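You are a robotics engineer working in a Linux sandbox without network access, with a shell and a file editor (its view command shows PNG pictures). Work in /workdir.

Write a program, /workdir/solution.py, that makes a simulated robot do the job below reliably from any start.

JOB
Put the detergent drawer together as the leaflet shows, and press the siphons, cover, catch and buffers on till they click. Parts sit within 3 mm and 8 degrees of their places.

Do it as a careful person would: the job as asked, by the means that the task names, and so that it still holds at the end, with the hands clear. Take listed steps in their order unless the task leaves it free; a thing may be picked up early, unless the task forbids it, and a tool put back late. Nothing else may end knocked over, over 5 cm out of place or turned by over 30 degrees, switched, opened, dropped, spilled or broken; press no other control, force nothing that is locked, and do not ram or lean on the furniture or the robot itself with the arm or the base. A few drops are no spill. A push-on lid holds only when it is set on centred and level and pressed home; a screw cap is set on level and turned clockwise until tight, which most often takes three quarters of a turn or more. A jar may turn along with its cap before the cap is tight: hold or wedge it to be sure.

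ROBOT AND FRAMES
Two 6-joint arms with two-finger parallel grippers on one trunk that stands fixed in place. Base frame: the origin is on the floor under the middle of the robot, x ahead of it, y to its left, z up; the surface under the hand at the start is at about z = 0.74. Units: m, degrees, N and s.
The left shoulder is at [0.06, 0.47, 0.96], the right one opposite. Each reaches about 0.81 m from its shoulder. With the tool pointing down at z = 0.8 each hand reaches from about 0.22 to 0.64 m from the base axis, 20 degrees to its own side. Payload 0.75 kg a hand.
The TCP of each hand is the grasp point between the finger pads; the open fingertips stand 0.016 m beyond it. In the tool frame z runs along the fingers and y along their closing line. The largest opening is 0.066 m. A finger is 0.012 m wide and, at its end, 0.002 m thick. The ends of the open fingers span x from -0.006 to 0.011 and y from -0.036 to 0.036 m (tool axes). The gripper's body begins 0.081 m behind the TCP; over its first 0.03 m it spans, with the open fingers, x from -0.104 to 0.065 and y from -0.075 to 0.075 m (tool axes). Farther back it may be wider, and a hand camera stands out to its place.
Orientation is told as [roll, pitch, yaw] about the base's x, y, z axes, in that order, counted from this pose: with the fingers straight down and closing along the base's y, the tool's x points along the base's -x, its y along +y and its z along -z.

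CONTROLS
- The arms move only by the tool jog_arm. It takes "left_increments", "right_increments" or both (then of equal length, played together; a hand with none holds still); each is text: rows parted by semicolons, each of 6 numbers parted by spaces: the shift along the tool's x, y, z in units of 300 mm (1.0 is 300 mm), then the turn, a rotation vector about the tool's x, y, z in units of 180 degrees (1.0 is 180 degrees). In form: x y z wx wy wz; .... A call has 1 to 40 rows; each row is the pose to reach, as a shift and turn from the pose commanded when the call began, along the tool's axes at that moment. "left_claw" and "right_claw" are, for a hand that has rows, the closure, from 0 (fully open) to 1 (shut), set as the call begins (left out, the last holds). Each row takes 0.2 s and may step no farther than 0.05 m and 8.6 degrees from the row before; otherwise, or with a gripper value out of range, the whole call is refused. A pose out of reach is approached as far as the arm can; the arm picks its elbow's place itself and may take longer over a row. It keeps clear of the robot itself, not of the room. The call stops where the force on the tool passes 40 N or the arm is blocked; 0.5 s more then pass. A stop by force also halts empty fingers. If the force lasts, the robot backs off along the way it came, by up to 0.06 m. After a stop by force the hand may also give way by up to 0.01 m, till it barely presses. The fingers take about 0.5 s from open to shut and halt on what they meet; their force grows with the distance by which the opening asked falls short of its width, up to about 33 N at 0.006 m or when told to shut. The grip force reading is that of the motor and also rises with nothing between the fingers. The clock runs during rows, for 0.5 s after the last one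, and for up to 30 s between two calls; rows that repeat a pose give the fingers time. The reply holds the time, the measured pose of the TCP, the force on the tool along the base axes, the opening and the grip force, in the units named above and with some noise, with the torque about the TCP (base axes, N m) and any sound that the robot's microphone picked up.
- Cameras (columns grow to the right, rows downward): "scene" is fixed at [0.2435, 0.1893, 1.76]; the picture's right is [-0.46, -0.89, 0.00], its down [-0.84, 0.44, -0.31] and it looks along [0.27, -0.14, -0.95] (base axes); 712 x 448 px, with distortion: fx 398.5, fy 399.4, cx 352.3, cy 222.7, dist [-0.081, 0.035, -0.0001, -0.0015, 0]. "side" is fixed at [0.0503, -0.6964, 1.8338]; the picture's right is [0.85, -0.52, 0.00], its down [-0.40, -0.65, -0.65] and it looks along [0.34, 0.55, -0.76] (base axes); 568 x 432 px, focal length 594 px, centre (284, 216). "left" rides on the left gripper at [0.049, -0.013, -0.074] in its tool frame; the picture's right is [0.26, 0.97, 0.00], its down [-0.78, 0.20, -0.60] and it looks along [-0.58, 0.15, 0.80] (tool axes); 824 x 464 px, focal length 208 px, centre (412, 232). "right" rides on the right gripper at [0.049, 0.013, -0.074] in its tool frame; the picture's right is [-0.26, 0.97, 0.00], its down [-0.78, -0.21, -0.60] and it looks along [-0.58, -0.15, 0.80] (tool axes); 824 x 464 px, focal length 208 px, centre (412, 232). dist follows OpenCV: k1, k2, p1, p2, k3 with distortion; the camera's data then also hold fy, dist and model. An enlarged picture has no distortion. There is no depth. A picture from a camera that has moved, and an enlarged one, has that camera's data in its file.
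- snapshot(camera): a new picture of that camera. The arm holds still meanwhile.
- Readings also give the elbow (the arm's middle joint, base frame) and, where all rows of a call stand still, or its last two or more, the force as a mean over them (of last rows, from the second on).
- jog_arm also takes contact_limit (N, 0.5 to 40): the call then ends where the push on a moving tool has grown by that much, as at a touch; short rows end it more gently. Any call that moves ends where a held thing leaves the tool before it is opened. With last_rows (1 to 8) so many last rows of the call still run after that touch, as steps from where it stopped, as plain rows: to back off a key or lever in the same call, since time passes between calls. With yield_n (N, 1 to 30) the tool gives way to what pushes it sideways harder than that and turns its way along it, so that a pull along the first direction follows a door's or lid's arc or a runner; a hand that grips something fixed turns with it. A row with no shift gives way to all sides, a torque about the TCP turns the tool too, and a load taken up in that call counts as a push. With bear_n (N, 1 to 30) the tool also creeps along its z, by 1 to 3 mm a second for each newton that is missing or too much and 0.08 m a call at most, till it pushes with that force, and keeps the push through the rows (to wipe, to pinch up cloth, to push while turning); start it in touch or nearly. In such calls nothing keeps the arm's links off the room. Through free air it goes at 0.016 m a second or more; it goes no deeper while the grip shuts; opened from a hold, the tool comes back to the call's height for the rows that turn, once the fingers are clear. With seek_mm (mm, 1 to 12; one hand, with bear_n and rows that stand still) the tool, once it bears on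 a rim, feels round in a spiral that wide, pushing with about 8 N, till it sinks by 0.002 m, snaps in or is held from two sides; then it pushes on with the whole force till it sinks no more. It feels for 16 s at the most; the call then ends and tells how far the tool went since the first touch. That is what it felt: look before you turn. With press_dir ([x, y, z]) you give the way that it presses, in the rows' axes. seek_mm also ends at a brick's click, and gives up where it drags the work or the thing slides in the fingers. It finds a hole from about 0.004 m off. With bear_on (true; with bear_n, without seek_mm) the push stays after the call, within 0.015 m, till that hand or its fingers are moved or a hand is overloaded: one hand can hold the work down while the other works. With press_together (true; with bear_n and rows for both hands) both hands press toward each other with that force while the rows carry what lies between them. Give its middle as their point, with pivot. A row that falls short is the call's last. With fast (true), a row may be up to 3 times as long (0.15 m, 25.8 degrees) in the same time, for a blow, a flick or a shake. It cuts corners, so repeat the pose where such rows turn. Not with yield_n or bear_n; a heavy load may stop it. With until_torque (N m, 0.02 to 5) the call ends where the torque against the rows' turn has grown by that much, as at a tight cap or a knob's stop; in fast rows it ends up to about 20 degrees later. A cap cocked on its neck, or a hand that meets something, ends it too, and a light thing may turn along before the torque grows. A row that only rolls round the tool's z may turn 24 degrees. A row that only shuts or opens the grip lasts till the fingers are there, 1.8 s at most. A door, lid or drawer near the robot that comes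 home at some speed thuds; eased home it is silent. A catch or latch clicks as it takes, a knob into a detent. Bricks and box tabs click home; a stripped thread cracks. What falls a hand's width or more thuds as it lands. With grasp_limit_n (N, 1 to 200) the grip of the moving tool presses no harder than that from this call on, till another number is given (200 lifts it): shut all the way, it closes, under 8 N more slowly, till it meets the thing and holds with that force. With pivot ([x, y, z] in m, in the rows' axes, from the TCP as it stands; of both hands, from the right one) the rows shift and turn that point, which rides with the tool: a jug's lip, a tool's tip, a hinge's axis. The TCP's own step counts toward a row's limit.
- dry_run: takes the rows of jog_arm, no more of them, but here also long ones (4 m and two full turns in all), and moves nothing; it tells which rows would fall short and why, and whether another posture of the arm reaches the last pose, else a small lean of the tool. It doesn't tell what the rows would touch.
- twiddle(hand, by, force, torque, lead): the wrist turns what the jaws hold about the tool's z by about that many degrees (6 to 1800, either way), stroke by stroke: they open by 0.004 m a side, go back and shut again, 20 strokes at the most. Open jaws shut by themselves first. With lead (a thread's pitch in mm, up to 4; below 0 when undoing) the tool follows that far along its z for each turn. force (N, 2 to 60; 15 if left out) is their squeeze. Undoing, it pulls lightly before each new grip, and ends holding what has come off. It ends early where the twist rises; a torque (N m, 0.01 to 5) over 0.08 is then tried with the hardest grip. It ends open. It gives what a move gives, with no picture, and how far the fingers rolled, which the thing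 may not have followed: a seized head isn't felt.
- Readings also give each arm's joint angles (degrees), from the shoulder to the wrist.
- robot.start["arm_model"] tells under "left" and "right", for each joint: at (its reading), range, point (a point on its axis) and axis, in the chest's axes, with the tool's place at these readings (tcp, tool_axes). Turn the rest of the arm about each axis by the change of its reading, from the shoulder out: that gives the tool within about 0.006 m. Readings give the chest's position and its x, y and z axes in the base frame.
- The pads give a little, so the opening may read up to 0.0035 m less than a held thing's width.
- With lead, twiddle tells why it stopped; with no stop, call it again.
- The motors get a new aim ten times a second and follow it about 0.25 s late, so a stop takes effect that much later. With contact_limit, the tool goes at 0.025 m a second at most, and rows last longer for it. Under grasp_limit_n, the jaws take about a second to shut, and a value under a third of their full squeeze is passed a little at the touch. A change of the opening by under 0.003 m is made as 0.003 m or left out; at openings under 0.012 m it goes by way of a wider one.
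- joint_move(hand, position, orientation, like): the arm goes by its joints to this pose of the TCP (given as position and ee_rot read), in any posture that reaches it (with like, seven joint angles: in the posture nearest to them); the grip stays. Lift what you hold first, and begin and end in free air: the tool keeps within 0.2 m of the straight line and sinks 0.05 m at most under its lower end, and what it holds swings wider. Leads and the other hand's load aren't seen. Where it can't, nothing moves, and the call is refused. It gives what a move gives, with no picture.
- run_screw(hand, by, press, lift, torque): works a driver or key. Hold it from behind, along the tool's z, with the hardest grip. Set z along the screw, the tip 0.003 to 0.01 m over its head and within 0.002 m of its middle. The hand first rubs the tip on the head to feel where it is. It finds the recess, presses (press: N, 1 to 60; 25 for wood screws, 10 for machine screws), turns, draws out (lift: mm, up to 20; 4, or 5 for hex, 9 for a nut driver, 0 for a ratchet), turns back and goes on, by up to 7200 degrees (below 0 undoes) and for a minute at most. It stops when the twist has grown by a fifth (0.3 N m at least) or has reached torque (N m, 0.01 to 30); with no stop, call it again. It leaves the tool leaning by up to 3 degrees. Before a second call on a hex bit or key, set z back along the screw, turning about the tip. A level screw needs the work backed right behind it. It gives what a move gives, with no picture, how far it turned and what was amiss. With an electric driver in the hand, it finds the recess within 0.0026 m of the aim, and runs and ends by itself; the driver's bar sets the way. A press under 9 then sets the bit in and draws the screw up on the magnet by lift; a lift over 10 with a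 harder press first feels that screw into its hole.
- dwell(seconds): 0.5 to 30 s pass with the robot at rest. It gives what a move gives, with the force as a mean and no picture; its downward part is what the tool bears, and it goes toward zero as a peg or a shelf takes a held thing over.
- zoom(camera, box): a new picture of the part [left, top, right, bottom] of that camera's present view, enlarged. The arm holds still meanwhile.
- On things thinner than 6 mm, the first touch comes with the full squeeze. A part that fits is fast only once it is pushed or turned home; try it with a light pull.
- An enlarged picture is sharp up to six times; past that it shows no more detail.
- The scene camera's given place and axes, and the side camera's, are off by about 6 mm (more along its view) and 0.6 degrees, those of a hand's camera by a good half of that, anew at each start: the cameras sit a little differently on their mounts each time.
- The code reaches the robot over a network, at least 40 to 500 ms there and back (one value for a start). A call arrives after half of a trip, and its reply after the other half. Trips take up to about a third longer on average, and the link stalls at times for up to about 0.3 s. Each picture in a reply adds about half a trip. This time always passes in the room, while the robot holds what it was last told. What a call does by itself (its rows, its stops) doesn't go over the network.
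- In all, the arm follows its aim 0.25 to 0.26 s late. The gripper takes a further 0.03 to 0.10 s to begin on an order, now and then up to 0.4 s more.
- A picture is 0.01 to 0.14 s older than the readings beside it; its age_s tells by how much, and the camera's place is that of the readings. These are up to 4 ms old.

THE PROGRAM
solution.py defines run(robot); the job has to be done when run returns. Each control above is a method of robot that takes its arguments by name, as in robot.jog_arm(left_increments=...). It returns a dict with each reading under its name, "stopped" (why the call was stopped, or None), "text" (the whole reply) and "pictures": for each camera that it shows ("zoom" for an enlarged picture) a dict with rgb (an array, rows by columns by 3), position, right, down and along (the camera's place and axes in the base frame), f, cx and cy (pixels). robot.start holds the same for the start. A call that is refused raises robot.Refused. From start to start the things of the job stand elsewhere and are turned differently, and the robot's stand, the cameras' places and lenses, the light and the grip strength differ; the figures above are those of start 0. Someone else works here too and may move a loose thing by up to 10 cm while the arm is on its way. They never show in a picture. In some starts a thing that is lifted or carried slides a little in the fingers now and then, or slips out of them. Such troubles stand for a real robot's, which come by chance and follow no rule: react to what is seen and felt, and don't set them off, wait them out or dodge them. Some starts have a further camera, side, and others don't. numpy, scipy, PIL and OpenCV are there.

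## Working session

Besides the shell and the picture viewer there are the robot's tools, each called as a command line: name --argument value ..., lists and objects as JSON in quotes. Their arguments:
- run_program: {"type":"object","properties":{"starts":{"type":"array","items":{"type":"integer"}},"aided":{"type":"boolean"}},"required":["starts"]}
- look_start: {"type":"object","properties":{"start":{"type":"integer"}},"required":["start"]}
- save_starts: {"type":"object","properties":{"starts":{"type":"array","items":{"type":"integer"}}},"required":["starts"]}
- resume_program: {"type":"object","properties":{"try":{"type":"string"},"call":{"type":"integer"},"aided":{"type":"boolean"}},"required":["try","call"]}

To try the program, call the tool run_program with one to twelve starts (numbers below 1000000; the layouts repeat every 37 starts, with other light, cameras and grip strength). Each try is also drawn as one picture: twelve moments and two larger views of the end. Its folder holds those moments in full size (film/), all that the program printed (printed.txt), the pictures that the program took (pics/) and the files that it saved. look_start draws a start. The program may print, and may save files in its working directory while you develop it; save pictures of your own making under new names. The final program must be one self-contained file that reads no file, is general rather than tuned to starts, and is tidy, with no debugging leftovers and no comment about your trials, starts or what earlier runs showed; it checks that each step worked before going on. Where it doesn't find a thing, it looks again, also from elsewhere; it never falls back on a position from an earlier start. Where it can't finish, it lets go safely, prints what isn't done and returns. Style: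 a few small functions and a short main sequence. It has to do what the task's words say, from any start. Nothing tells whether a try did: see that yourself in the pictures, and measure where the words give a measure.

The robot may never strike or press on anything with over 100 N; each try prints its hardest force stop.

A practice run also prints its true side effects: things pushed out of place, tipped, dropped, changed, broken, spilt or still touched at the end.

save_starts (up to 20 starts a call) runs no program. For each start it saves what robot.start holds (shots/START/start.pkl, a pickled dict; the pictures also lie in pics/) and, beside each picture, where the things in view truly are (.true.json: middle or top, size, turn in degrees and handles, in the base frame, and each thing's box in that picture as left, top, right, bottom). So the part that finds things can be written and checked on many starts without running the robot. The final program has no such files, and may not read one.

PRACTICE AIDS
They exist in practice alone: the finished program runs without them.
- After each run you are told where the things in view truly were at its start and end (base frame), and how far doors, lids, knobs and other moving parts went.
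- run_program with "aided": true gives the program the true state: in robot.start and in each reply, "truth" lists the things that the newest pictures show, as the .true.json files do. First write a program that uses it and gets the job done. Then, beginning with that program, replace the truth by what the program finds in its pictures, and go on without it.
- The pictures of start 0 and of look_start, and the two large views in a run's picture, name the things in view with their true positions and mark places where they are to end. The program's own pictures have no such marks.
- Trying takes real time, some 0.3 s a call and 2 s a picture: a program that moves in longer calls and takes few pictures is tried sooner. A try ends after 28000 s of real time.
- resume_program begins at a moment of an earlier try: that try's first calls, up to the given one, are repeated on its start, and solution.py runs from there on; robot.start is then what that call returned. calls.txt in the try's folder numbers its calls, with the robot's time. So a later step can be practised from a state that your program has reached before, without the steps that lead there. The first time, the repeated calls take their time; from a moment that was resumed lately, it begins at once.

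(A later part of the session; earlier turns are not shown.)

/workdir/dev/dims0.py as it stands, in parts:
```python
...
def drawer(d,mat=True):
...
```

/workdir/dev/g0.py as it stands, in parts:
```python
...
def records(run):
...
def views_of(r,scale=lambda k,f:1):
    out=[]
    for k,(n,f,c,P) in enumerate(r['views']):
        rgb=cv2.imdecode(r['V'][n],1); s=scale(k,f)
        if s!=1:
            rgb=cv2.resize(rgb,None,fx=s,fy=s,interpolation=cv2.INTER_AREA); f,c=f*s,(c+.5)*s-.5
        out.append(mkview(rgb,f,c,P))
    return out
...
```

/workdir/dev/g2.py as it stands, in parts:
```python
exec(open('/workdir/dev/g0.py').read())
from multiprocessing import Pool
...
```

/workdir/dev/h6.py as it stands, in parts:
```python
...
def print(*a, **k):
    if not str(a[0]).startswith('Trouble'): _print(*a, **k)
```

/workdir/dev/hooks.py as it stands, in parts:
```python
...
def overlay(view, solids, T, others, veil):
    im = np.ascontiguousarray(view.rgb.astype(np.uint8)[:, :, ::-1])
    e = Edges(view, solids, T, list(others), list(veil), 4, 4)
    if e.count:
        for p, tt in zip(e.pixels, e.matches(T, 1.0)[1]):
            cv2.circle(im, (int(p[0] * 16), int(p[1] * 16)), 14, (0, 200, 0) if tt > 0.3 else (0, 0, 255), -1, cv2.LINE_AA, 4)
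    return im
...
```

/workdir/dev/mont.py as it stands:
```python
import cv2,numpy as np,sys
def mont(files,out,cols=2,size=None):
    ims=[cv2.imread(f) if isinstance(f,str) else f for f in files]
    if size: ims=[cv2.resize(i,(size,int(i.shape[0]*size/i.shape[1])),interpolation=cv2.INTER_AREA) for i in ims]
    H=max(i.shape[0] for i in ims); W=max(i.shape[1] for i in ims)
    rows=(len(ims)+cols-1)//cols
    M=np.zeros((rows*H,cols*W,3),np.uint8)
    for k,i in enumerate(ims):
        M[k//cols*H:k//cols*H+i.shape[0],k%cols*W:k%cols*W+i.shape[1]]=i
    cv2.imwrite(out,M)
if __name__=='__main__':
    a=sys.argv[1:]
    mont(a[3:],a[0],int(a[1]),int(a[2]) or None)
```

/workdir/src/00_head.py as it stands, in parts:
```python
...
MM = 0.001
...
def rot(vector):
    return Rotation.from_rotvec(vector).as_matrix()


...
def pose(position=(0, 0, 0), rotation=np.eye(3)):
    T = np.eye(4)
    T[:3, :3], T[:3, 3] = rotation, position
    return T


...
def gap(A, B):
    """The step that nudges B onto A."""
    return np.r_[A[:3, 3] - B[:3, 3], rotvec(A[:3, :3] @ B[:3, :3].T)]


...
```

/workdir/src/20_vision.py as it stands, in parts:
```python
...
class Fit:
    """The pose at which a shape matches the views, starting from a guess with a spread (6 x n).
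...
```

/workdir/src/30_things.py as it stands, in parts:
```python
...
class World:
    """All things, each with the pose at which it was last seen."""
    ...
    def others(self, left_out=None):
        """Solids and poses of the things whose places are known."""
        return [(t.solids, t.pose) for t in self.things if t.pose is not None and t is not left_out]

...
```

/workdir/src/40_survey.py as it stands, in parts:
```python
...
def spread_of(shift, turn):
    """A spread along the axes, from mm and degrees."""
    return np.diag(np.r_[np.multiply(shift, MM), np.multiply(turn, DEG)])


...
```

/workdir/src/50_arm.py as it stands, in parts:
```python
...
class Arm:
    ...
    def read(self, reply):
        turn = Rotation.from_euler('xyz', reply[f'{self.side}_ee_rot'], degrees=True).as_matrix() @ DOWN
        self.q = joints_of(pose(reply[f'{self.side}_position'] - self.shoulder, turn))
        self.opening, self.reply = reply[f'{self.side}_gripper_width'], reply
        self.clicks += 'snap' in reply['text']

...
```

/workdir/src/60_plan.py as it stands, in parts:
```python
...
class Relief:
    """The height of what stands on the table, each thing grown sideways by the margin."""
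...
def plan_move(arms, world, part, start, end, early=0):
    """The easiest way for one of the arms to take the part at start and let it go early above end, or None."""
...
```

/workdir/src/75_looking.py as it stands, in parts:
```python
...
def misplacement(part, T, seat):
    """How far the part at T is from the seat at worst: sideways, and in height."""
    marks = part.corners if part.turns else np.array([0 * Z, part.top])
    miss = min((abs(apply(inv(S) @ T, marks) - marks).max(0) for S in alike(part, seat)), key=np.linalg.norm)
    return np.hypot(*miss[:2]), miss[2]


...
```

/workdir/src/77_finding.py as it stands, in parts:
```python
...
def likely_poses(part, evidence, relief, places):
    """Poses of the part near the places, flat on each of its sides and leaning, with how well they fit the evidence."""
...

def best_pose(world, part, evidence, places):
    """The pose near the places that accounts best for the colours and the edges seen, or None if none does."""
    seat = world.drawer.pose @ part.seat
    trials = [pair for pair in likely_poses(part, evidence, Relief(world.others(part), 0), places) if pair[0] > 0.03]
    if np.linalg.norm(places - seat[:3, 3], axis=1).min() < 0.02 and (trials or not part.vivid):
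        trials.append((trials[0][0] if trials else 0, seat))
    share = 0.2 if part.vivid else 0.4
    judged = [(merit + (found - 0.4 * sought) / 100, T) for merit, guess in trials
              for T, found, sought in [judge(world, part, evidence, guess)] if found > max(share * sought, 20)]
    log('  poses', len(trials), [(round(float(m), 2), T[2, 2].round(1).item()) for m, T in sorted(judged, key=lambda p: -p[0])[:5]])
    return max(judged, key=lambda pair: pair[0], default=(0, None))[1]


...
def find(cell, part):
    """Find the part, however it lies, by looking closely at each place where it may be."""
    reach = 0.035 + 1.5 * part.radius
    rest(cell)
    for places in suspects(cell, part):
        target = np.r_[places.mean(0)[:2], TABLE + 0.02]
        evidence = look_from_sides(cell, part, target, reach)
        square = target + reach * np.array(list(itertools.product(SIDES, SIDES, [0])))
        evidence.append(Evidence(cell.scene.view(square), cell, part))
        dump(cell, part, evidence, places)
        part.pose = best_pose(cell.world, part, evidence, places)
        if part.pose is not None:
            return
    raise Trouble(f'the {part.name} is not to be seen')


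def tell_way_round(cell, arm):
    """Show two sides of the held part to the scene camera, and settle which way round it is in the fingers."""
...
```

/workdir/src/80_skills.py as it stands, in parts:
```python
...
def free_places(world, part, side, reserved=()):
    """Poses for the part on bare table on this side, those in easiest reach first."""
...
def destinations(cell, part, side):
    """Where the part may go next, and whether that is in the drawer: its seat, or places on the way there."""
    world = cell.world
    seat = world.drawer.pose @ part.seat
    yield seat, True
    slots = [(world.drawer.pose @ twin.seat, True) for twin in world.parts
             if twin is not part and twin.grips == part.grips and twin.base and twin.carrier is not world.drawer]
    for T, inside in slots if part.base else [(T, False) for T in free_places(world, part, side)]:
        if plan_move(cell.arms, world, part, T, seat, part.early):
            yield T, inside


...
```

```bash
cd /workdir; python3 - <<'E'
import cv2,numpy as np,os
t=[]
for s,p in ((150,'far'),(151,'near'),(152,'far'),(154,'far'),(155,'far')):
    row=[]
    for k in ('drop','end'):
        a=cv2.imread(f'runs/051_start{s}/{k}_{p}_divider.jpg'); a=cv2.resize(a,(712,448))[20:340,100:620].copy()
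        cv2.putText(a,f'{s} {k} {p}',(5,20),0,0.7,(0,0,255),2); row.append(a)
    t.append(np.hstack(row))
cv2.imwrite('v/m.jpg',np.vstack(t))
E
```

```text
(no output)
```

View /workdir/v/m.jpg

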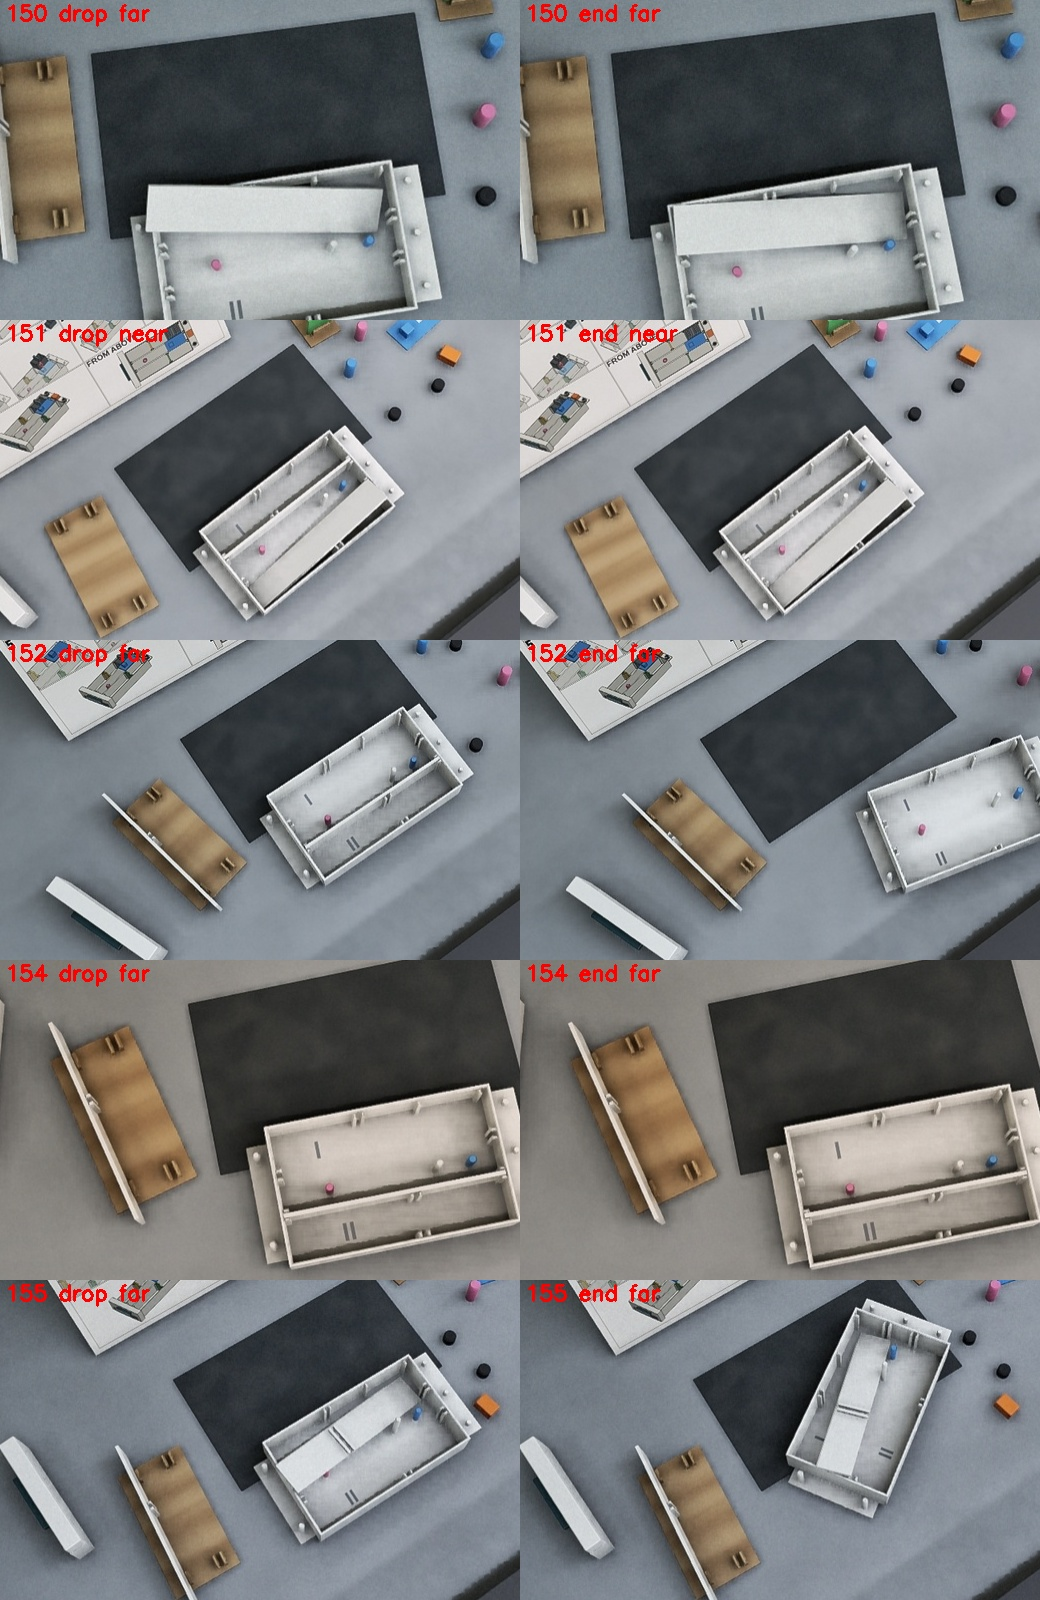

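```bash
cd /workdir; awk '$1>=953 && $1<=1065' runs/051_start152/log.txt | cut -c1-170; cat src/50_arm.py | sed -n 60,216p
```

```text
 953   fit 127 judge far divider s0.41 n73 [-0.   1.8 -2.1] [-2.5  3.4 -1. ] 0.2s
 953   fit 128 judge far divider s0.44 n43 [-1.   0.5  0.3] [-2.4 -2.2  0.9] 0.0s
 953   fit 129 judge far divider s0.59 n48 [-1.2 -0.1  0.4] [-0.1  0.2  1.1] 0.0s
 953   fit 130 judge far divider s0.68 n39 [-0.1 -0.1  0.5] [-0.9  0.5  0.1] 0.0s
 953   fit 131 judge far divider s0.57 n34 [-1.  -0.1 -0.2] [ 0.1 -1.1  1.3] 0.0s
 953   poses 1 [(0.5, 1.0)]
 953 PLAN far_divider right cost 0.3 lean 0 [ 2.5  0.  46. ] 0.004 True
 966    move l 17 q [-49. -11. 124.   1.  64.  17.] err [-0.9  0.7 -1.5] dq [-0.01  0.14  0.16 -0.08  0.05 -0.02] 
 976    move r 25 q [ 51.  38.  77.  -1.  56. -39.] err [ 0.7 -0.3  0.3] dq [-0.05 -0.15  0.23 -0.1  -0.33  0.03] 
 977   fit 132 look_at far divider s0.50 n49 [-3.1 -0.4  2.4] [-0.2  0.2  1.4] 0.1s
 978   fit 133 look_at far divider s0.50 n49 [-0.2  0.   0.5] [-0.   0.1  0. ] 0.1s
 979    move r 1 q [ 52.  38.  79.  -0.  55. -40.] err [-0.6  0.1 -0.5] dq [ 0.14  0.05 -0.   -0.26  0.07  0.3 ] 
 981    move r 2 q [ 52.  41.  79.  -0.  52. -40.] err [-0.7 -0.4 -0.4] dq [ 0.09  0.13 -0.2  -0.2   0.46  0.18] 
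 984   opening 3.0 of 4.0
 989    move r 5 q [ 52.  39.  78.  -0.  55. -40.] err [-0.3 -0.6 -2.4] dq [-0.07  0.43 -0.34  0.19  0.47  0.01] F [5.7, 7.5, -8.1]
 992    move r 5 q [ 52.  35.  74.  -0.  63. -40.] err [-1.1 -0.5 -6. ] dq [ 0.04  0.47  0.36  0.06 -0.45  0.07] 
 994   fit 134 locate  s0.11 n83 [ 6.5  8.5 -7.7] [ 0.6 -0.5  0.8] 0.8s
 995   fit 135 locate  s0.12 n88 [-0.4 -7.1  1.7] [-0.9  0.3 -0.1] 0.5s
 995   fit 136 fit_part far divider s0.48 n44 [-0.6 -0.6 -4.5] [-1.1  0.2  0.2] 0.1s
 995   fit 137 fit_part far divider s0.48 n45 [-0.2 -1.5 -6.1] [-2.6  0.3 -0.2] 0.1s
1004    move l 17 q [ 24. -31. 121.   0.  90.  24.] err [-0.6  0.  -0.1] dq [ 0.2  -0.3   0.23 -0.12 -0.21  0.3 ] 
1017    move r 24 q [  5.  19. 119.  85.  75. -49.] err [-1.3 -0.7 -1.8] dq [-0.04 -0.06  0.15 -0.51 -0.22  0.32] 
1018   fit 138 tell_way_round far divider s0.69 n240 [ 2.8  7.  -1.5] [-2.4 -1.  -1.1] 0.1s
1018   fit 139 tell_way_round far divider s0.96 n12 [ 0. -0.  0.] [-0.  0.  0.] 0.0s
1018   fit 140 tell_way_round far divider s0.21 n6 [-0.3  0.2 -0.2] [-0.1  0.   0. ] 0.0s
1019   fit 141 tell_way_round far divider s0.93 n4 [-0.1 -0.1  0. ] [-0.  0.  0.] 0.0s
1019   fit 142 tell_way_round far divider s0.31 n10 [-0.  0. -0.] [-0. -0. -0.] 0.0s
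1019   way round [ 7.24 -5.42  2.64 -3.16]
1035    move r 34 q [  5.  19. 119.  85.  75. 131.] err [ 0.5 -0.4 -0.2] dq [-0.03 -0.05 -0.07 -0.15 -0.16 -0.21] 
1037   fit 143 tell_way_round far divider s0.69 n231 [-6.1  7.1 -0.5] [-2.2  0.3  1.1] 0.1s
1037   fit 144 tell_way_round far divider s0.28 n8 [0.1 0.  0. ] [-0. -0. -0.] 0.0s
1037   fit 145 tell_way_round far divider s0.92 n5 [-0.3 -0.2 -0. ] [-0.   0.   0.1] 0.0s
1037   fit 146 tell_way_round far divider s0.19 n5 [-1.   0.2 -0.4] [-0. -0.  0.] 0.0s
1037   fit 147 tell_way_round far divider s0.96 n11 [-0. -0.  0.] [-0. -0. -0.] 0.0s
1037   way round [ 3.38 -2.29 -2.81  3.52]
1045    move l 17 q [-49. -11. 124.   1.  64.  17.] err [-0.8  0.8 -1.6] dq [ 0.02  0.15  0.17 -0.07  0.03 -0.1 ] 
1060    move r 24 q [ 46.  42.  63.  -1.  74. 136.] err [-0.3  0.3  0.3] dq [-0.04 -0.12  0.14  0.24 -0.15  0.19] 
1061   fit 148 look_at drawer s0.05 n15 [-1.3  4.   4.3] [-0.1  0.1 -0.2] 0.1s
1061   fit 149 look_at drawer s0.06 n17 [0.7 0.2 1. ] [0.1 0.1 0.1] 0.1s
1061 TROUBLE the drawer is not where it was ['  File "solution.py", line 1194, in look_at']
    """Whether the joints are within their limits, widened by a share of the slack that those leave."""
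    return (q > LIMITS[0] - slack * SLACK).all() and (q < LIMITS[1] + slack * SLACK).all()


def rows_for(a, b):
    step = gap(chain(b)[0], chain(a)[0])
    return int(max(np.linalg.norm(step[:3]) / 0.044, np.linalg.norm(step[3:]) / (7.4 * DEG))) + 1


class Kinematics:
    """Where the tool truly is for the joint readings: offsets and sag of the joints, nudges of tool and base."""
    SPREAD = np.r_[[0.04] * 6, 1e-6, 0.005, 0.005, 0.01, 0.01, 1e-6,
                   [0.0007] * 3, [0.005] * 3, 0.01, 0.01, 0.003, [0.004] * 3]

    def __init__(self, shoulder, errors):
        self.errors = errors
        self.offsets, self.sag, tool, base = (errors * self.SPREAD).reshape(4, 6)
        self.base, self.tip = nudged(pose(shoulder), base), nudged(np.eye(4), tool)

    def tool(self, q):
        return self.base @ chain(q + self.offsets + self.sag * gravity(q))[0] @ self.tip

    def joints(self, T, rounds=3):
        q = true = joints_of(inv(self.base) @ T @ inv(self.tip)) - self.offsets
        for _ in range(rounds):
            q = true - self.sag * gravity(q)
        return q


def jaws(opening, sections, sharp):
    """A solid on either side of the opening, from its sections (xs, ys, z) in mm."""
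    corners = [(x, opening / 2 / MM + y, z) for xs, ys, z in sections for x in xs for y in ys]
    return [Solid(np.multiply(corners, (1, side, 1)), BLACK, sharp) for side in SIDES]


def fingers(opening):
    return jaws(opening, (((-2, 8), (0, 1.6), 16), ((-18.6, 16.9), (4.5, 22.5), -30)), False)


def knuckles(opening):
    """The fingers' roots, with some room to spare."""
    return jaws(opening, (((-20, 18), (4, 24), -29), ((-31, 32), (5, 32), -51), ((-24, 24), (0, 36), -76)), True)


PALM = [box((-42, 25), (-81, 81), (-106, -69), BLACK), box((33, 67), (-31, 31), (-95, -62), BLACK),
        box((-45, 45), (-50, 50), (-190, -100), BLACK),
        Solid([(x, y, z) for x, z in ((-60, -118), (-107, -89), (-122, -125), (-74, -147)) for y in (-32, 32)], BLACK)]


class Arm:
    """One arm. It keeps the aim of its motors, and learns how far the joints trail that aim.

    grasp is the planned pose of the tool on the held thing; grip is the measured pose of that thing from the tool.
    """

    def __init__(self, robot, side):
        self.robot, self.side, start = robot, side, robot.start
        self.shoulder = np.add(start['chest position'], start['arm_model'][side]['point'][1])
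        self.model = Kinematics(self.shoulder, np.zeros(24))
        self.bias, self.friction = np.radians([[0, 0, 0, 0, 0.14, 0], [0.08, 0.4, 0.43, 0.14, 0.25, 0.13]])
        self.held = self.grasp = self.grip = self.other = None
        self.clicks, self.width, self.watching = 0, 0, False
        self.read(start)
        self.aim, self.mount = self.q, inv(self.tool) @ View(start['pictures'][side]).pose
        self.outward = np.sign(self.shoulder[1])
        self.rest = joints_of(pose((0.18, 0.08 * self.outward, 0.09), DOWN))

    @property
    def tool(self):
        return self.model.tool(self.q)

    def read(self, reply):
        turn = Rotation.from_euler('xyz', reply[f'{self.side}_ee_rot'], degrees=True).as_matrix() @ DOWN
        self.q = joints_of(pose(reply[f'{self.side}_position'] - self.shoulder, turn))
        self.opening, self.reply = reply[f'{self.side}_gripper_width'], reply
        self.clicks += 'snap' in reply['text']

    def anchor(self, aim):
        """Send the motors to this aim outright. Jogs are relative, so from then on their aim is known."""
        T = chain(aim)[0]
        angles = Rotation.from_matrix(T[:3, :3] @ DOWN).as_euler('xyz', degrees=True)
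        position = self.shoulder + T[:3, 3]
        self.read(self.robot.joint_move(hand=self.side, position=list(position), orientation=list(angles)))
        self.aim = aim

    def play(self, aims, **options):
        """Send the motors through these aims, one a row unless that is too long a step."""
        aims = [q for a, b in zip([self.aim] + aims, aims) for q in np.linspace(a, b, rows_for(a, b) + 1)[1:]]
        for first in range(0, len(aims), 24):
            back = inv(chain(self.aim)[0])
            steps = [back @ chain(q)[0] for q in aims[first:first + 24]]
            rows = ';'.join(' '.join(f'{v:.6f}' for v in (*T[:3, 3] / 0.3, *rotvec(T[:3, :3]) / np.pi)) for T in steps)
            self.read(self.robot.jog_arm(**{f'{self.side}_increments': rows}, **options))
            self.other.read(self.reply)
            self.aim = aims[first:first + 24][-1]
            if self.reply['stopped'] or 'short by' in self.reply['text']:
                self.aim = self.q
                raise Trouble(f'the {self.side} arm stopped: {self.reply["stopped"] or "out of reach"}')

    def aim_for(self, q, ways=0):
        """The aim at which the joints come to rest at q, when they have moved these ways."""
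        load = gravity(q)
        return q - SAG * load - self.bias + (self.friction + RUB * abs(load)) * np.clip(ways / JITTER, -1, 1)

    def follow(self, path, free=True):
        """Take the joints along the path; what they miss its end by in free air is learnt from."""
        self.watching = False
        ways = path - np.r_[[self.q] * 3, path][:len(path)]
        aims = [self.aim_for(q, way) for q, way in zip(path, ways)]
        self.play(aims + aims[-1:] * (1 + (len(path) > 4)))
        miss = free * (abs(ways[-1]) > JITTER) * np.clip(self.q - path[-1], -3 * JITTER, 3 * JITTER)
        self.bias += 0.1 * miss
        self.friction = np.maximum(self.friction - 0.07 * miss * np.sign(ways[-1]), 0)

    def move(self, goal, step=0.012, free=True, exact=True):
        """Move the tool straight to the goal; if it need not be exact, as near to that way as the arm can."""
        way = gap(goal, self.tool)
        count = int(max(np.linalg.norm(way[:3]) / step, np.linalg.norm(way[3:]) / (3 * DEG))) + 1
        path = np.array([self.model.joints(nudged(goal, way * (k / count - 1))) for k in range(1, count + 1)])
        if exact and not reaches(path, 1):
            raise Trouble(f'the {self.side} arm does not reach')
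        self.follow(np.clip(path, LIMITS[0] - SLACK, LIMITS[1] + SLACK), free)

    def settle(self, goal, tolerance, point=(0, 0, 0), tries=4):
        """Move to the goal until this point of the tool is within the tolerance of it, sideways above all."""
        for _ in range(tries):
            self.move(goal)
            if np.linalg.norm((apply(self.tool, point) - apply(goal, point)) * [1, 1, 0.6]) < tolerance:
                return

    def push(self, point, force):
        """Push with this point of the tool, by the springs of the joints."""
        T, axes, points = chain(self.q)
        bends = np.cross(axes, apply(T, point) - points) @ force / STIFFNESS
        aim = self.aim_for(self.q, bends) + bends
        self.play([(self.aim + aim) / 2, aim, aim])

    def relax(self):
        """Aim at where the arm is, so that it pushes on nothing."""
        self.push((0, 0, 0), 0 * Z)

    def open_to(self, opening):
        self.play([self.aim] * 4, **{f'{self.side}_claw': float(np.clip(1 - opening / WIDEST, 0, 1))})

    def view(self, points=None, most=3):
        """A view from the hand's camera: all of it, or enlarged round the points."""
        eye = self.tool @ self.mount
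        if points is None:
            return View(self.robot.snapshot(camera=self.side)['pictures'][self.side], eye)
        return enlarged(self.robot, self.side, eye, points, most)

    def hand(self):
        """The fingers, which are known exactly, and the rest of the hand, which is known roughly."""
        return [(fingers(self.opening), self.tool)], [(knuckles(self.opening) + PALM, self.tool)]

    def load(self):
        return [(self.held.solids, self.tool @ self.grip)] if self.held else []
```

```bash
cd /workdir; cat src/60_plan.py; cat dev/f2.py | head -40
```

```text
# ---------------------------------------------------------------- room for the hands

def skin(solids, spacing):
    """Points all over the solids' faces."""
    points = []
    for solid in solids:
        for a, b, c in solid.corners[ConvexHull(solid.corners).simplices]:
            count = int(max(np.linalg.norm([b - a, c - a, c - b], axis=1)) / spacing) + 1
            i, j = np.triu_indices(count + 1)
            points.append(a + np.outer(i, b - a) / count + np.outer(count - j, c - a) / count)
    points = np.concatenate(points)
    return points[np.unique(np.rint(points / spacing * 1.5), axis=0, return_index=True)[1]]


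FINGER = np.r_[skin(fingers(0)[1:], 2.5 * MM), skin(knuckles(0)[1:], 6 * MM)]
BODY = skin(PALM, 10 * MM)


def hand_points(opening):
    finger = FINGER + opening / 2 * Y
    return np.r_[finger, finger * [1, -1, 1], BODY]


def clearance(points, things):
    """A lower bound of the distance between the points and the (solids, pose) pairs."""
    return min(solid.distance(local).min() for solids, T in things for local in [apply(inv(T), points)]
               for solid in solids)


class Relief:
    """The height of what stands on the table, each thing grown sideways by the margin."""
    STEP, FIRST, SIZE = MM, np.array([0.1, -0.75]), np.array([950, 1500])

    def __init__(self, things, margin):
        heights = np.full(self.SIZE, TABLE, np.float32)
        for solids, T in things:
            for solid in solids:
                cells = (apply(T, solid.corners)[:, :2] - self.FIRST) / self.STEP
                low, high = np.clip([cells.min(0), cells.max(0) + 2], 0, self.SIZE).astype(int)
                x, y = (self.FIRST[k] + self.STEP * np.arange(low[k], high[k]) for k in (0, 1))
                normals = solid.planes[:, :3] @ T[:3, :3].T
                room = normals @ T[:3, 3] - solid.planes[:, 3] + 0.5 * self.STEP * np.hypot(*normals.T[:2])
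                levels = (room - x[:, None, None] * normals[:, 0] - y[:, None] * normals[:, 1]) / (normals[:, 2] + 1e-9)
                upward = normals[:, 2] + 1e-9 > 0
                top, bottom = levels[..., upward].min(-1), levels[..., ~upward].max(-1)
                window = heights[low[0]:high[0], low[1]:high[1]]
                np.maximum(window, np.where(top > bottom, top, 0), out=window, casting='unsafe')
        size = 2 * round(margin / self.STEP) + 1
        self.heights = cv2.dilate(heights, cv2.getStructuringElement(cv2.MORPH_ELLIPSE, (size, size)))

    def gaps(self, points):
        cells = np.clip(np.rint((points[..., :2] - self.FIRST) / self.STEP).astype(int), 0, self.SIZE - 1)
        return points[..., 2] - self.heights[cells[..., 0], cells[..., 1]]

    def headroom(self, T, points):
        """How far the points, at the pose T, are above everything."""
        return self.gaps(apply(T, points)).min()


def paced(tools, shares):
    """The share of the way to reach in each row, for a soft start and end. The tool's poses are given at the shares."""
    steps = np.array([gap(b, a) for a, b in zip(tools, tools[1:])])
    rows = (np.linalg.norm(steps.reshape(-1, 2, 3), axis=2) / [0.036, 6.5 * DEG]).max(1)
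    done = np.r_[0, np.cumsum(rows + 1e-9)]
    pace = np.r_[0.2, 0.5, 0.8, np.ones(int(done[-1])), 0.8, 0.5, 0.25, 0.1]
    return np.interp(np.cumsum(pace) / pace.sum() * done[-1], done, shares)


def travel(arm, world, goal):
    """Swing the arm to the joint angles of the goal, arching over whatever is in the way."""
    relief, other_hand = Relief(world.others(), 12 * MM), sum(arm.other.hand(), arm.other.load())
    points = hand_points(arm.opening)
    if arm.held:
        points = np.r_[points, apply(arm.grip, skin(arm.held.solids, 8 * MM))]

    def room(T):
        return min(relief.headroom(T, points), clearance(apply(T, points[::5]), other_hand))

    ends = [room(arm.model.tool(q)) for q in (arm.q, goal)]
    fine = np.linspace(0, 1 - 1e-9, 60)
    wanted = np.minimum(0.025, np.minimum(ends[0] + 0.1 * fine, ends[1] + 0.1 * (1 - fine)) - 0.004)
    arches = np.outer([0, 4, 8, 14, 22, 32, 45], [0, -1, 1, 0, 0, 0])
    for detour in np.radians(np.r_[arches, RANDOM.normal(arches[3], np.linspace(5, 25, 150)[:, None])]):
        def way(t):
            return arm.q + (goal - arm.q) * t + detour * np.sin(np.pi * t) ** 0.7

        tools = [arm.model.tool(way(t)) for t in fine]
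        if all(room(T) > least for T, least in zip(tools, wanted)) and reaches(way(fine[3:-3, None]), 1):
            return arm.follow(np.array([way(t) for t in paced(tools, fine)]))
    raise Trouble(f'the {arm.side} arm finds no free way')


# ---------------------------------------------------------------- choosing grasps

PINCH = np.array([2.5, 0, 8]) * MM
CLEAR = TABLE + 0.08
Plan = collections.namedtuple('Plan', 'cost arm grasp width start end twist', defaults=[np.eye(4)])


def grasps(part):
    """Poses of the tool on the part, each with the width between the fingers and a cost."""
    for rank, (x, y, z, yaw, width) in enumerate(part.grips):
        for flip, lean in itertools.product((-90, 90), range(-48, 49, 4)):
            turn = about_z((yaw + flip) * DEG) @ about_y(lean * DEG) @ DOWN
            yield pose(np.array([x, y, z]) * MM - turn @ PINCH, turn), width * MM, abs(lean) / 10 + 0.5 * rank


def alike(part, T):
    """The poses in which the part looks as it does at T."""
    count = part.turns or 24
    return [T @ pose(rotation=about_z(2 * np.pi * k / count)) for k in range(count)]


def opening_for(width, spare):
    return np.clip(width + spare, 0.0135, WIDEST)


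def raised(T, points):
    """T lifted till its points are clear of everything on the table."""
    return shifted(T, max(CLEAR - apply(T, points)[:, 2].min(), 0.03) * Z)


def awkwardness(q):
    _, shoulder, elbow, roll, pitch, twist = np.degrees(q)
    cramp = max(42 - elbow, elbow - 135, 0) + max(shoulder - 62, 0) + max(25 - pitch, 0)
    return cramp / 6 + abs(roll) / 60 + (twist / 110) ** 2


def strain(arm, relief, tool, points, rise):
    """How awkward it is to bring the tool straight down from rise above its pose; inf if it cannot be done."""
    q = arm.model.joints(tool, 1)
    if not reaches(np.array([q, arm.model.joints(shifted(tool, rise * Z), 1)]), 0.7 * bool(arm.held)):
        return np.inf
    return awkwardness(q) if relief.headroom(tool, points) > 0.001 else np.inf


def easiest(arm, relief, poses, grasp, opening, lift=0):
    """The least strain for the tool at its grasp on any of the poses raised by lift, and that pose."""
    points = hand_points(opening)
    return min(((strain(arm, relief, shifted(T @ grasp, lift * Z), points, CLEAR - T[2, 3] - lift), T) for T in poses),
               key=lambda pair: pair[0])


def relief_with(world, part, T):
    return Relief(world.supposing(part, T) + [(part.solids, T)], 2 * MM)


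def plan_move(arms, world, part, start, end, early=0):
    """The easiest way for one of the arms to take the part at start and let it go early above end, or None."""
    here, there = relief_with(world, part, start), relief_with(world, part, shifted(end, early * Z))
    plans, starts = [], [start] if part.turns else alike(part, start)
    for arm, (grasp, width, cost) in itertools.product(arms, grasps(part)):
        taking, first = easiest(arm, here, starts, grasp, opening_for(width, 0.012))
        if taking < np.inf:
            leaving, last = easiest(arm, there, alike(part, end), grasp, opening_for(width, 0.007), early)
            if leaving < np.inf:
                plans.append(Plan(cost + taking + leaving, arm, grasp, width, first, last))
    return min(plans, key=lambda plan: plan.cost, default=None)


def plan_end(arm, world, part, end, early=0):
    """The pose like end at which the arm leaves the part best, as it holds it now, or None."""
    relief = Relief(world.others(part), 0)
    cost, T = easiest(arm, relief, alike(part, end), inv(arm.grip), opening_for(arm.width, 0.007), early)
    return T if cost < np.inf else None
exec(open('/workdir/dev/f1.py').read().split("if __name__")[0])
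ims=[]
for k in sys.argv[2:]:
    t=time.time(); w,part,ev,pl=loaddump(sys.argv[1],k); print(k,part.name,end=' ')
    _j=judge
    def judge(*a): r=_j(*a); print("      j",r[0][:3,2].round(1),int(r[1]),int(r[2])) if len(sys.argv)<5 else 0; return r
    T=best_pose(w,part,ev,pl); judge=_j
    if T is not None: print('    ',T[:3,3]*1e3,T[:3,2],'%.0fs'%(time.time()-t))
    ims+=[overlay(e.view,part.solids,T,w.others(part),e.veil) if T is not None else e.view.rgb.astype(np.uint8)[:,:,::-1] for e in ev]
mont(ims,'/workdir/v/m.jpg',len(ev),1560//len(ev))
```

```bash
cd /workdir; cp -r src bak/src_g; cat dev/f1.py | head -40; python3 - <<'E'
import re
p='src/77_finding.py'; s=open(p).read()
s=s.replace('''def best_pose(world, part, evidence, places):
    """The pose near the places that accounts best for the colours and the edges seen, or None if none does."""
    seat = world.drawer.pose @ part.seat
    trials = [pair for pair in likely_poses(part, evidence, Relief(world.others(part), 0), places) if pair[0] > 0.03]
    if np.linalg.norm(places - seat[:3, 3], axis=1).min() < 0.02 and (trials or not part.vivid):
        trials.append((trials[0][0] if trials else 0, seat))
''','''def stopovers(world, part):
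    """The free seats of other parts in the drawer that fit this one too."""
    return [world.drawer.pose @ twin.seat for twin in world.parts
            if twin is not part and twin.grips == part.grips and twin.base and twin.carrier is not world.drawer]


def best_pose(world, part, evidence, places):
    """The pose near the places that accounts best for the colours and the edges seen, or None if none does."""
    trials = [pair for pair in likely_poses(part, evidence, Relief(world.others(part), 0), places) if pair[0] > 0.03]
    for seat in [world.drawer.pose @ part.seat] + stopovers(world, part):
        if np.linalg.norm(places - seat[:3, 3], axis=1).min() < 0.02 + part.radius / 4 and (trials or not part.vivid):
            trials.append((trials[0][0] if trials else 0, seat))
''')
s=s.replace('''        part.pose = best_pose(cell.world, part, evidence, places)
        if part.pose is not None:
            return
''','''        part.pose = best_pose(cell.world, part, evidence, places)
        if part.pose is not None:
            for seat in stopovers(cell.world, part):
                if max(misplacement(part, part.pose, seat)) < 5 * MM:
                    part.pose, part.carrier, part.fallen = seat, cell.world.drawer, False
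            return
''')
open(p,'w').write(s)
p='src/80_skills.py'; s=open(p).read()
s=s.replace('''    slots = [(world.drawer.pose @ twin.seat, True) for twin in world.parts
             if twin is not part and twin.grips == part.grips and twin.base and twin.carrier is not world.drawer]
    for T, inside in slots if part.base else [(T, False) for T in free_places(world, part, side)]:
        if plan_move(cell.arms, world, part, T, seat, part.early):
            yield T, inside
''','''    for T in stopovers(world, part) if part.base else free_places(world, part, side):
        if plan_move(cell.arms, world, part, T, seat, part.early):
            yield T, part.base > 0
''')
open(p,'w').write(s)
E
ls runs/051_start154/dump* | wc -l; python3 dev/f2.py runs/051_start154 1 2 3 2>&1 | tail -30
```

```text
exec(open('/workdir/dev/all.py').read())
import types
def mkview(rgb,f,c,P): return View(dict(rgb=rgb,f=f,cx=c[0]+.5,cy=c[1]+.5,right=P[:3,0],down=P[:3,1],along=P[:3,2],position=P[:3,3]))
class FA:
    def __init__(s,t,o): s.tool,s.opening=t,o
    hand=Arm.hand
def loaddump(run,k,kind='dump'):
    d=pickle.load(open(f'/workdir/runs/{run}/{kind}{k}.pkl','rb')); w=World()
    for t in w.things: t.pose=d['things'][t.name]
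    part=[p for p in w.parts if p.name==d['part']][0]
    ev=[Evidence(mkview(*v[:4]),types.SimpleNamespace(world=w,arms=[FA(*a) for a in v[4]]),part) for v in d['views']]
    return w,part,ev,d.get('places')
def showmap(e,k=0):
    m=e.maps[0,k]; im=np.zeros(m.shape+(3,),np.uint8); im[...,1]=np.clip(m,0,1)*255; im[...,2]=np.clip(-m,0,1)*120
    return cv2.resize(im,tuple(int(v) for v in e.view.size),interpolation=cv2.INTER_NEAREST)
if __name__=='__main__' and len(sys.argv)>2:
    ims=[]
    for k in sys.argv[2:]:
        w,part,ev,pl=loaddump(sys.argv[1],k.lstrip('o'),'over' if k[0]=='o' else 'dump')
        for e in ev: ims+=[e.view.rgb.astype(np.uint8)[:,:,::-1].copy(),showmap(e,0),showmap(e,1)]
    mont(ims,'/workdir/v/m.jpg',3,500)
29
Traceback (most recent call last):
  File "/workdir/dev/f2.py", line 4, in <module>
    t=time.time(); w,part,ev,pl=loaddump(sys.argv[1],k); print(k,part.name,end=' ')
                                ~~~~~~~~^^^^^^^^^^^^^^^
  File "<string>", line 8, in loaddump
FileNotFoundError: [Errno 2] No such file or directory: '/workdir/runs/runs/051_start154/dump1.pkl'
```

```bash
cd /workdir; sed -i 's/part.pose, part.carrier, part.fallen = seat, cell.world.drawer, False/part.pose, part.carrier = seat, cell.world.drawer/' src/77_finding.py; cat dev/all.py | head -20; python3 dev/f2.py 051_start154 1 2 3 2>&1 | tail -30;  python3 dev/f2.py 051_start152 1 2 3 2>&1 | tail -30; python3 dev/f2.py 051_start151 2 3 2>&1 | tail -30
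```

```text
import glob,pickle,sys,time,json
log=lambda *a: print(*a)
dump=lambda *a: None
for f in sorted(glob.glob('/workdir/src/*.py')): exec(compile(open(f).read(),f,'exec'))
sys.path.insert(0,'/workdir/dev')
from mont import mont
np.set_printoptions(precision=2,suppress=True,linewidth=200)
TN={'drawer':'detergent drawer','far divider':'long divider','near divider':'long divider','green gate':'liquid gate','yellow baffle':'prewash baffle','cover':'softener cover','sieve':'powder sieve','far buffer':'rubber buffer','near buffer':'rubber buffer','catch':'release catch','front':'drawer front'}
def truth(s): return json.load(open(f'/workdir/shots/{s}/pics/000_scene.true.json'))['things']
def true_gap(L,thing,T):
    c=apply(T,(thing.corners.min(0)+thing.corners.max(0))/2)
    M=[t for t in L if t['name']==TN.get(thing.name,thing.name)]
    if not M: return None
    t=min(M,key=lambda t:np.linalg.norm(t['centre']-c)); span=360/(thing.turns or 1e9)
    return np.r_[(c-t['centre'])*1e3,(yaw_of(T)/DEG-t['yaw']+span/2)%span-span/2]
def overlay(view,solids,T,others=(),veil=(),k=1,spacing=3,crop=None,im=None):
    if im is None: im=cv2.resize(view.rgb.astype(np.uint8)[:,:,::-1],None,fx=k,fy=k,interpolation=cv2.INTER_CUBIC)
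    e=Edges(view,solids,T,list(others),list(veil),4,spacing)
    if e.count:
        w,t=e.matches(T,1.0)
1 far divider   poses 6 [(1.0, 1.0)]
     [398.87 -84.35 746.28] [-0.02  0.01  1.  ] 13s
2 far divider   poses 2 [(0.91, 1.0)]
     [398.97 -84.79 746.62] [-0.03  0.    1.  ] 11s
3 far divider   poses 3 []
1 far divider   poses 2 [(0.7, 1.0)]
     [397.52 -88.32 748.16] [-0.03 -0.01  1.  ] 17s
2 far divider   poses 2 [(0.67, 1.0)]
     [397.66 -88.79 748.68] [-0.03 -0.01  1.  ] 11s
3 far divider   poses 0 []
2 near divider       j [-0.  -0.1  1. ] 72 207
      j [-0. -0.  1.] 137 169
  poses 2 [(0.7, 1.0)]
     [439.25  26.79 745.91] [-0.03 -0.01  1.  ] 12s
3 near divider   poses 0 []
```

```bash
cd /workdir; grep -l "fits.pkl" dev/*.py; grep -n -A22 "def loadfits\|def load_fits\|def fits" dev/*.py | head -50
```

```text
dev/g0.py
dev/hooks.py
```

```bash
cd /workdir; cat dev/g0.py
```

```text
exec(open('/workdir/dev/f1.py').read().split("if __name__")[0])
def records(run):
    V,S,R={}, {}, []
    with open(f'/workdir/runs/{run}/fits.pkl','rb') as f:
        while True:
            try: r=pickle.load(f)
            except Exception: break
            if isinstance(r,dict): R.append(r)
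            elif r[0]=='view': V[r[1]]=r[2]
            else: S[r[1]]=Solid(r[2]/MM,r[3],r[4])
    for r in R: r['V'],r['S'],r['run']=V,S,run
    return R
def views_of(r,scale=lambda k,f:1):
    out=[]
    for k,(n,f,c,P) in enumerate(r['views']):
        rgb=cv2.imdecode(r['V'][n],1); s=scale(k,f)
        if s!=1:
            rgb=cv2.resize(rgb,None,fx=s,fy=s,interpolation=cv2.INTER_AREA); f,c=f*s,(c+.5)*s-.5
        out.append(mkview(rgb,f,c,P))
    return out
def refit(r,views=None,guess=None,**kw):
    S=r['S']; L=lambda ids:[S[i] for i in ids]
    return Fit(views or views_of(r),L(r['solids']),r['guess'] if guess is None else guess,r['spread'],[(L(a),T) for a,T in r['others']],[(L(a),T) for a,T in r['veil']],**{**r['kw'],**kw})
```

```bash
cd /workdir; cat > dev/w1.py <<'E'
exec(open('/workdir/dev/g0.py').read())
w=World(); part=w.parts[0]; centre=part.solids[0].centre
flips=[pose(centre, rot(np.pi*a))@pose(-centre) for a in (0*X,X,Y,Z)]
ims=[]
for run in sys.argv[1:]:
    R=records(run)
    idx=[i for i,r in enumerate(R) if r['where']=='tell_way_round']
    groups=[idx[k:k+10] for k in range(0,len(idx),10)]
    for g in groups:
        before=[r for r in R[:g[0]] if r['where']=='fit_part'][-1]
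        after=next((r for r in R[g[-1]:] if r['where']=='fit_part'),None)
        for tag,r in (('before',before),('after',after)):
            if r is None or r['n']-R[g[-1]]['n']>2: continue
            S=r['S']; L=lambda ids:[S[i] for i in ids]
            v=views_of(r)[:1]; others=[(L(a),T) for a,T in r['others']]; veil=[(L(a),T) for a,T in r['veil']]
            T=Fit(v,part.solids[:1],r['pose'],spread_of([6]*3,[3]*3),others,veil,spacing=4).pose
            fits=[Fit(v,part.solids[1:],T@f,spread_of([.7]*3,[.4]*3),others+[(part.solids[:1],T)],veil,spacing=3) for f in flips]
            m=[f.count-0.4*f.sought for f in fits]
            print(run,r['n'],tag,np.round(m,1),[(int(f.count),int(f.sought)) for f in fits], gap(T,r['pose'])*[1e3,1e3,1e3,57,57,57])
            im=overlay(v[0],part.solids,T@flips[int(np.argmax(m))],others,veil); cv2.putText(im,f'{run[-3:]} {r["n"]} {tag}',(5,30),0,1,(0,0,255),2); ims.append(im)
mont(ims,'/workdir/v/m.jpg',4,400)
E
python3 dev/w1.py 050_start24 051_start152 051_start153 051_start156 051_start157
```

```text
050_start24 113 before [-21.8   0.  -35.7   0. ] [(6, 71), (0, 0), (6, 104), (0, 0)] [-0.05 -2.04 -1.02  0.21 -0.6  -0.05]
050_start24 124 after [  0.  -21.3   0.  -28.5] [(0, 0), (7, 72), (0, 0), (11, 98)] [ 0.48 -1.09 -0.43  0.11  0.28 -0.59]
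051_start152 137 before [ 0.  -0.1 -5.7 -8. ] [(0, 0), (0, 2), (0, 14), (3, 29)] [-0.07 -0.    0.08  0.    0.05  0.01]
051_start153 187 before [  0.  -13.1   3.7 -18.5] [(0, 0), (13, 65), (6, 7), (14, 81)] [ 0.37  3.26 -0.56  0.23  3.77  0.17]
051_start153 198 after [  1.7 -24.8   0.  -17.1] [(3, 4), (1, 66), (0, 0), (4, 53)] [-5.75  1.74  0.75  4.7   1.28  0.34]
051_start156 192 before [  0.    3.2   0.  -29.5] [(0, 0), (73, 176), (0, 0), (11, 102)] [0.42 0.78 1.58 1.08 1.61 0.5 ]
051_start156 203 after [ 14.4   0.  -37.3   0. ] [(46, 80), (0, 0), (6, 108), (0, 0)] [-2.62  0.47 -0.49  1.47  0.55  1.49]
051_start156 367 before [  0.  -22.3   0.8 -25.1] [(0, 0), (4, 67), (1, 1), (1, 67)] [ 0.04 -0.27 -0.11  0.26 -0.63  0.01]
051_start156 378 after [  0.  -20.7   0.8 -21.1] [(0, 0), (5, 66), (1, 2), (5, 65)] [ 0.52 -0.56 -0.05  2.23 -0.03  0.24]
051_start157 192 before [  6.2  -0.  -15.4   0. ] [(37, 76), (1, 3), (8, 59), (0, 0)] [-0.05  0.14  0.14 -0.02 -0.01 -0.01]
051_start157 203 after [ 10.7   1.4 -17.8   0. ] [(37, 66), (2, 4), (3, 53), (0, 0)] [-6.37 -3.86 -1.26  2.19  0.46  0.41]
051_start157 367 before [  0.2 -18.3   0.  -20.4] [(1, 4), (1, 48), (0, 0), (8, 72)] [ 0.67 -0.58  3.55 -2.48  3.59 -0.05]
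051_start157 378 after [-21.9   0.  -23.4   0.5] [(3, 64), (0, 0), (10, 83), (1, 2)] [-5.6  -0.07 -0.01  0.24 -0.    0.22]
```

View /workdir/v/m.jpg

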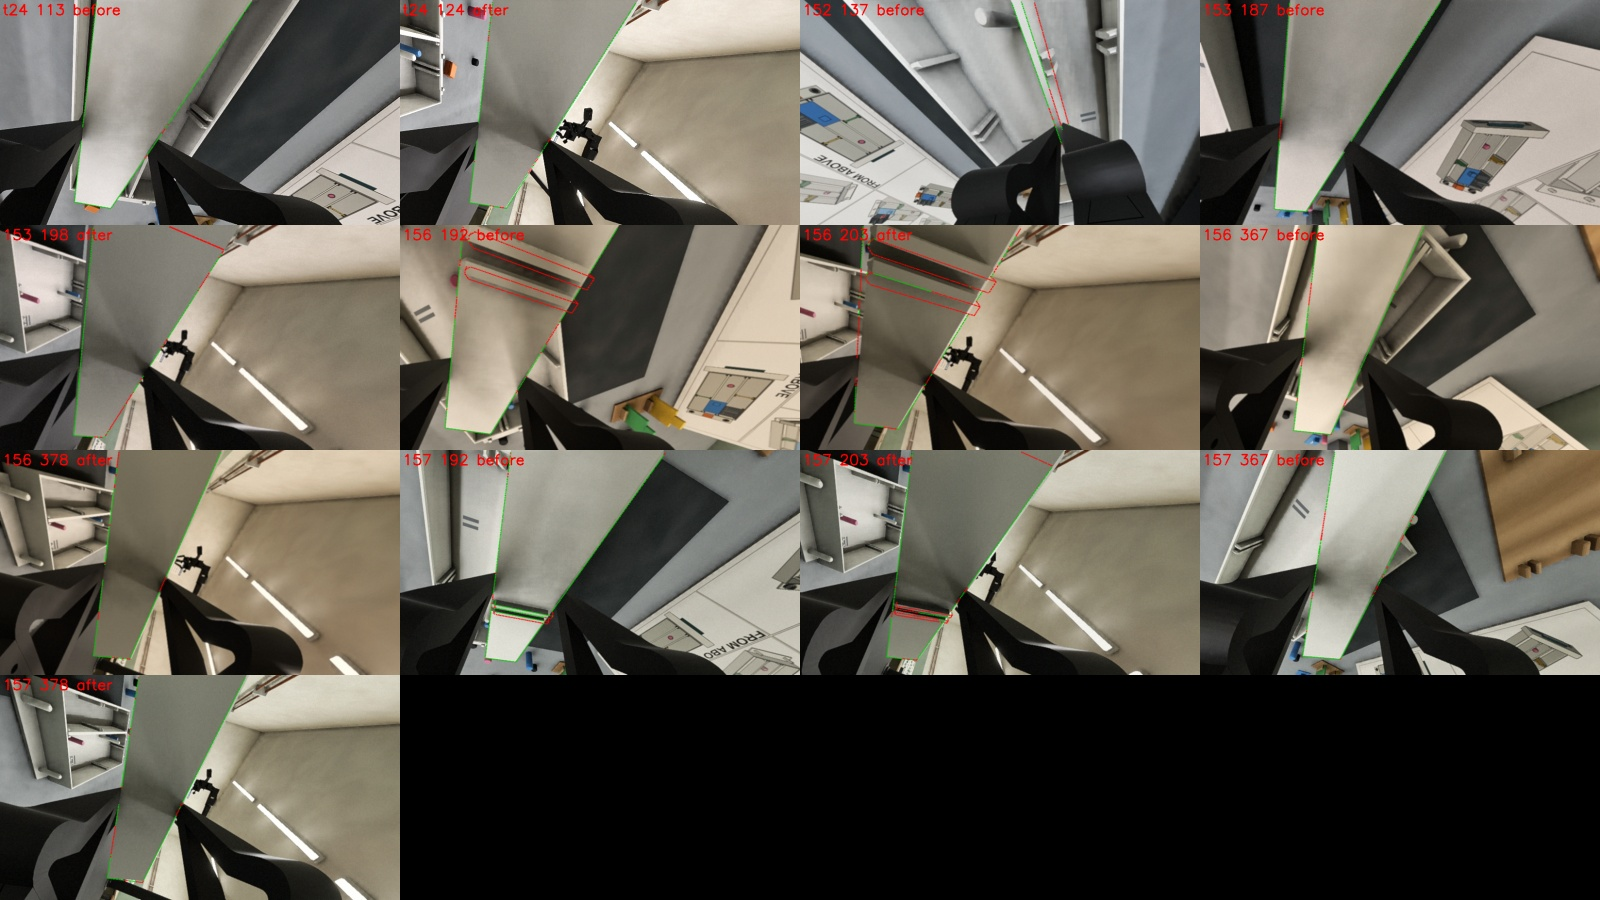

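```bash
cd /workdir; python3 dev/mont.py v/m.jpg 2 700 runs/051_start152/f139_0.jpg runs/051_start152/f142_0.jpg runs/051_start152/f144_0.jpg runs/051_start152/f147_0.jpg
```

```text
(no output)
```

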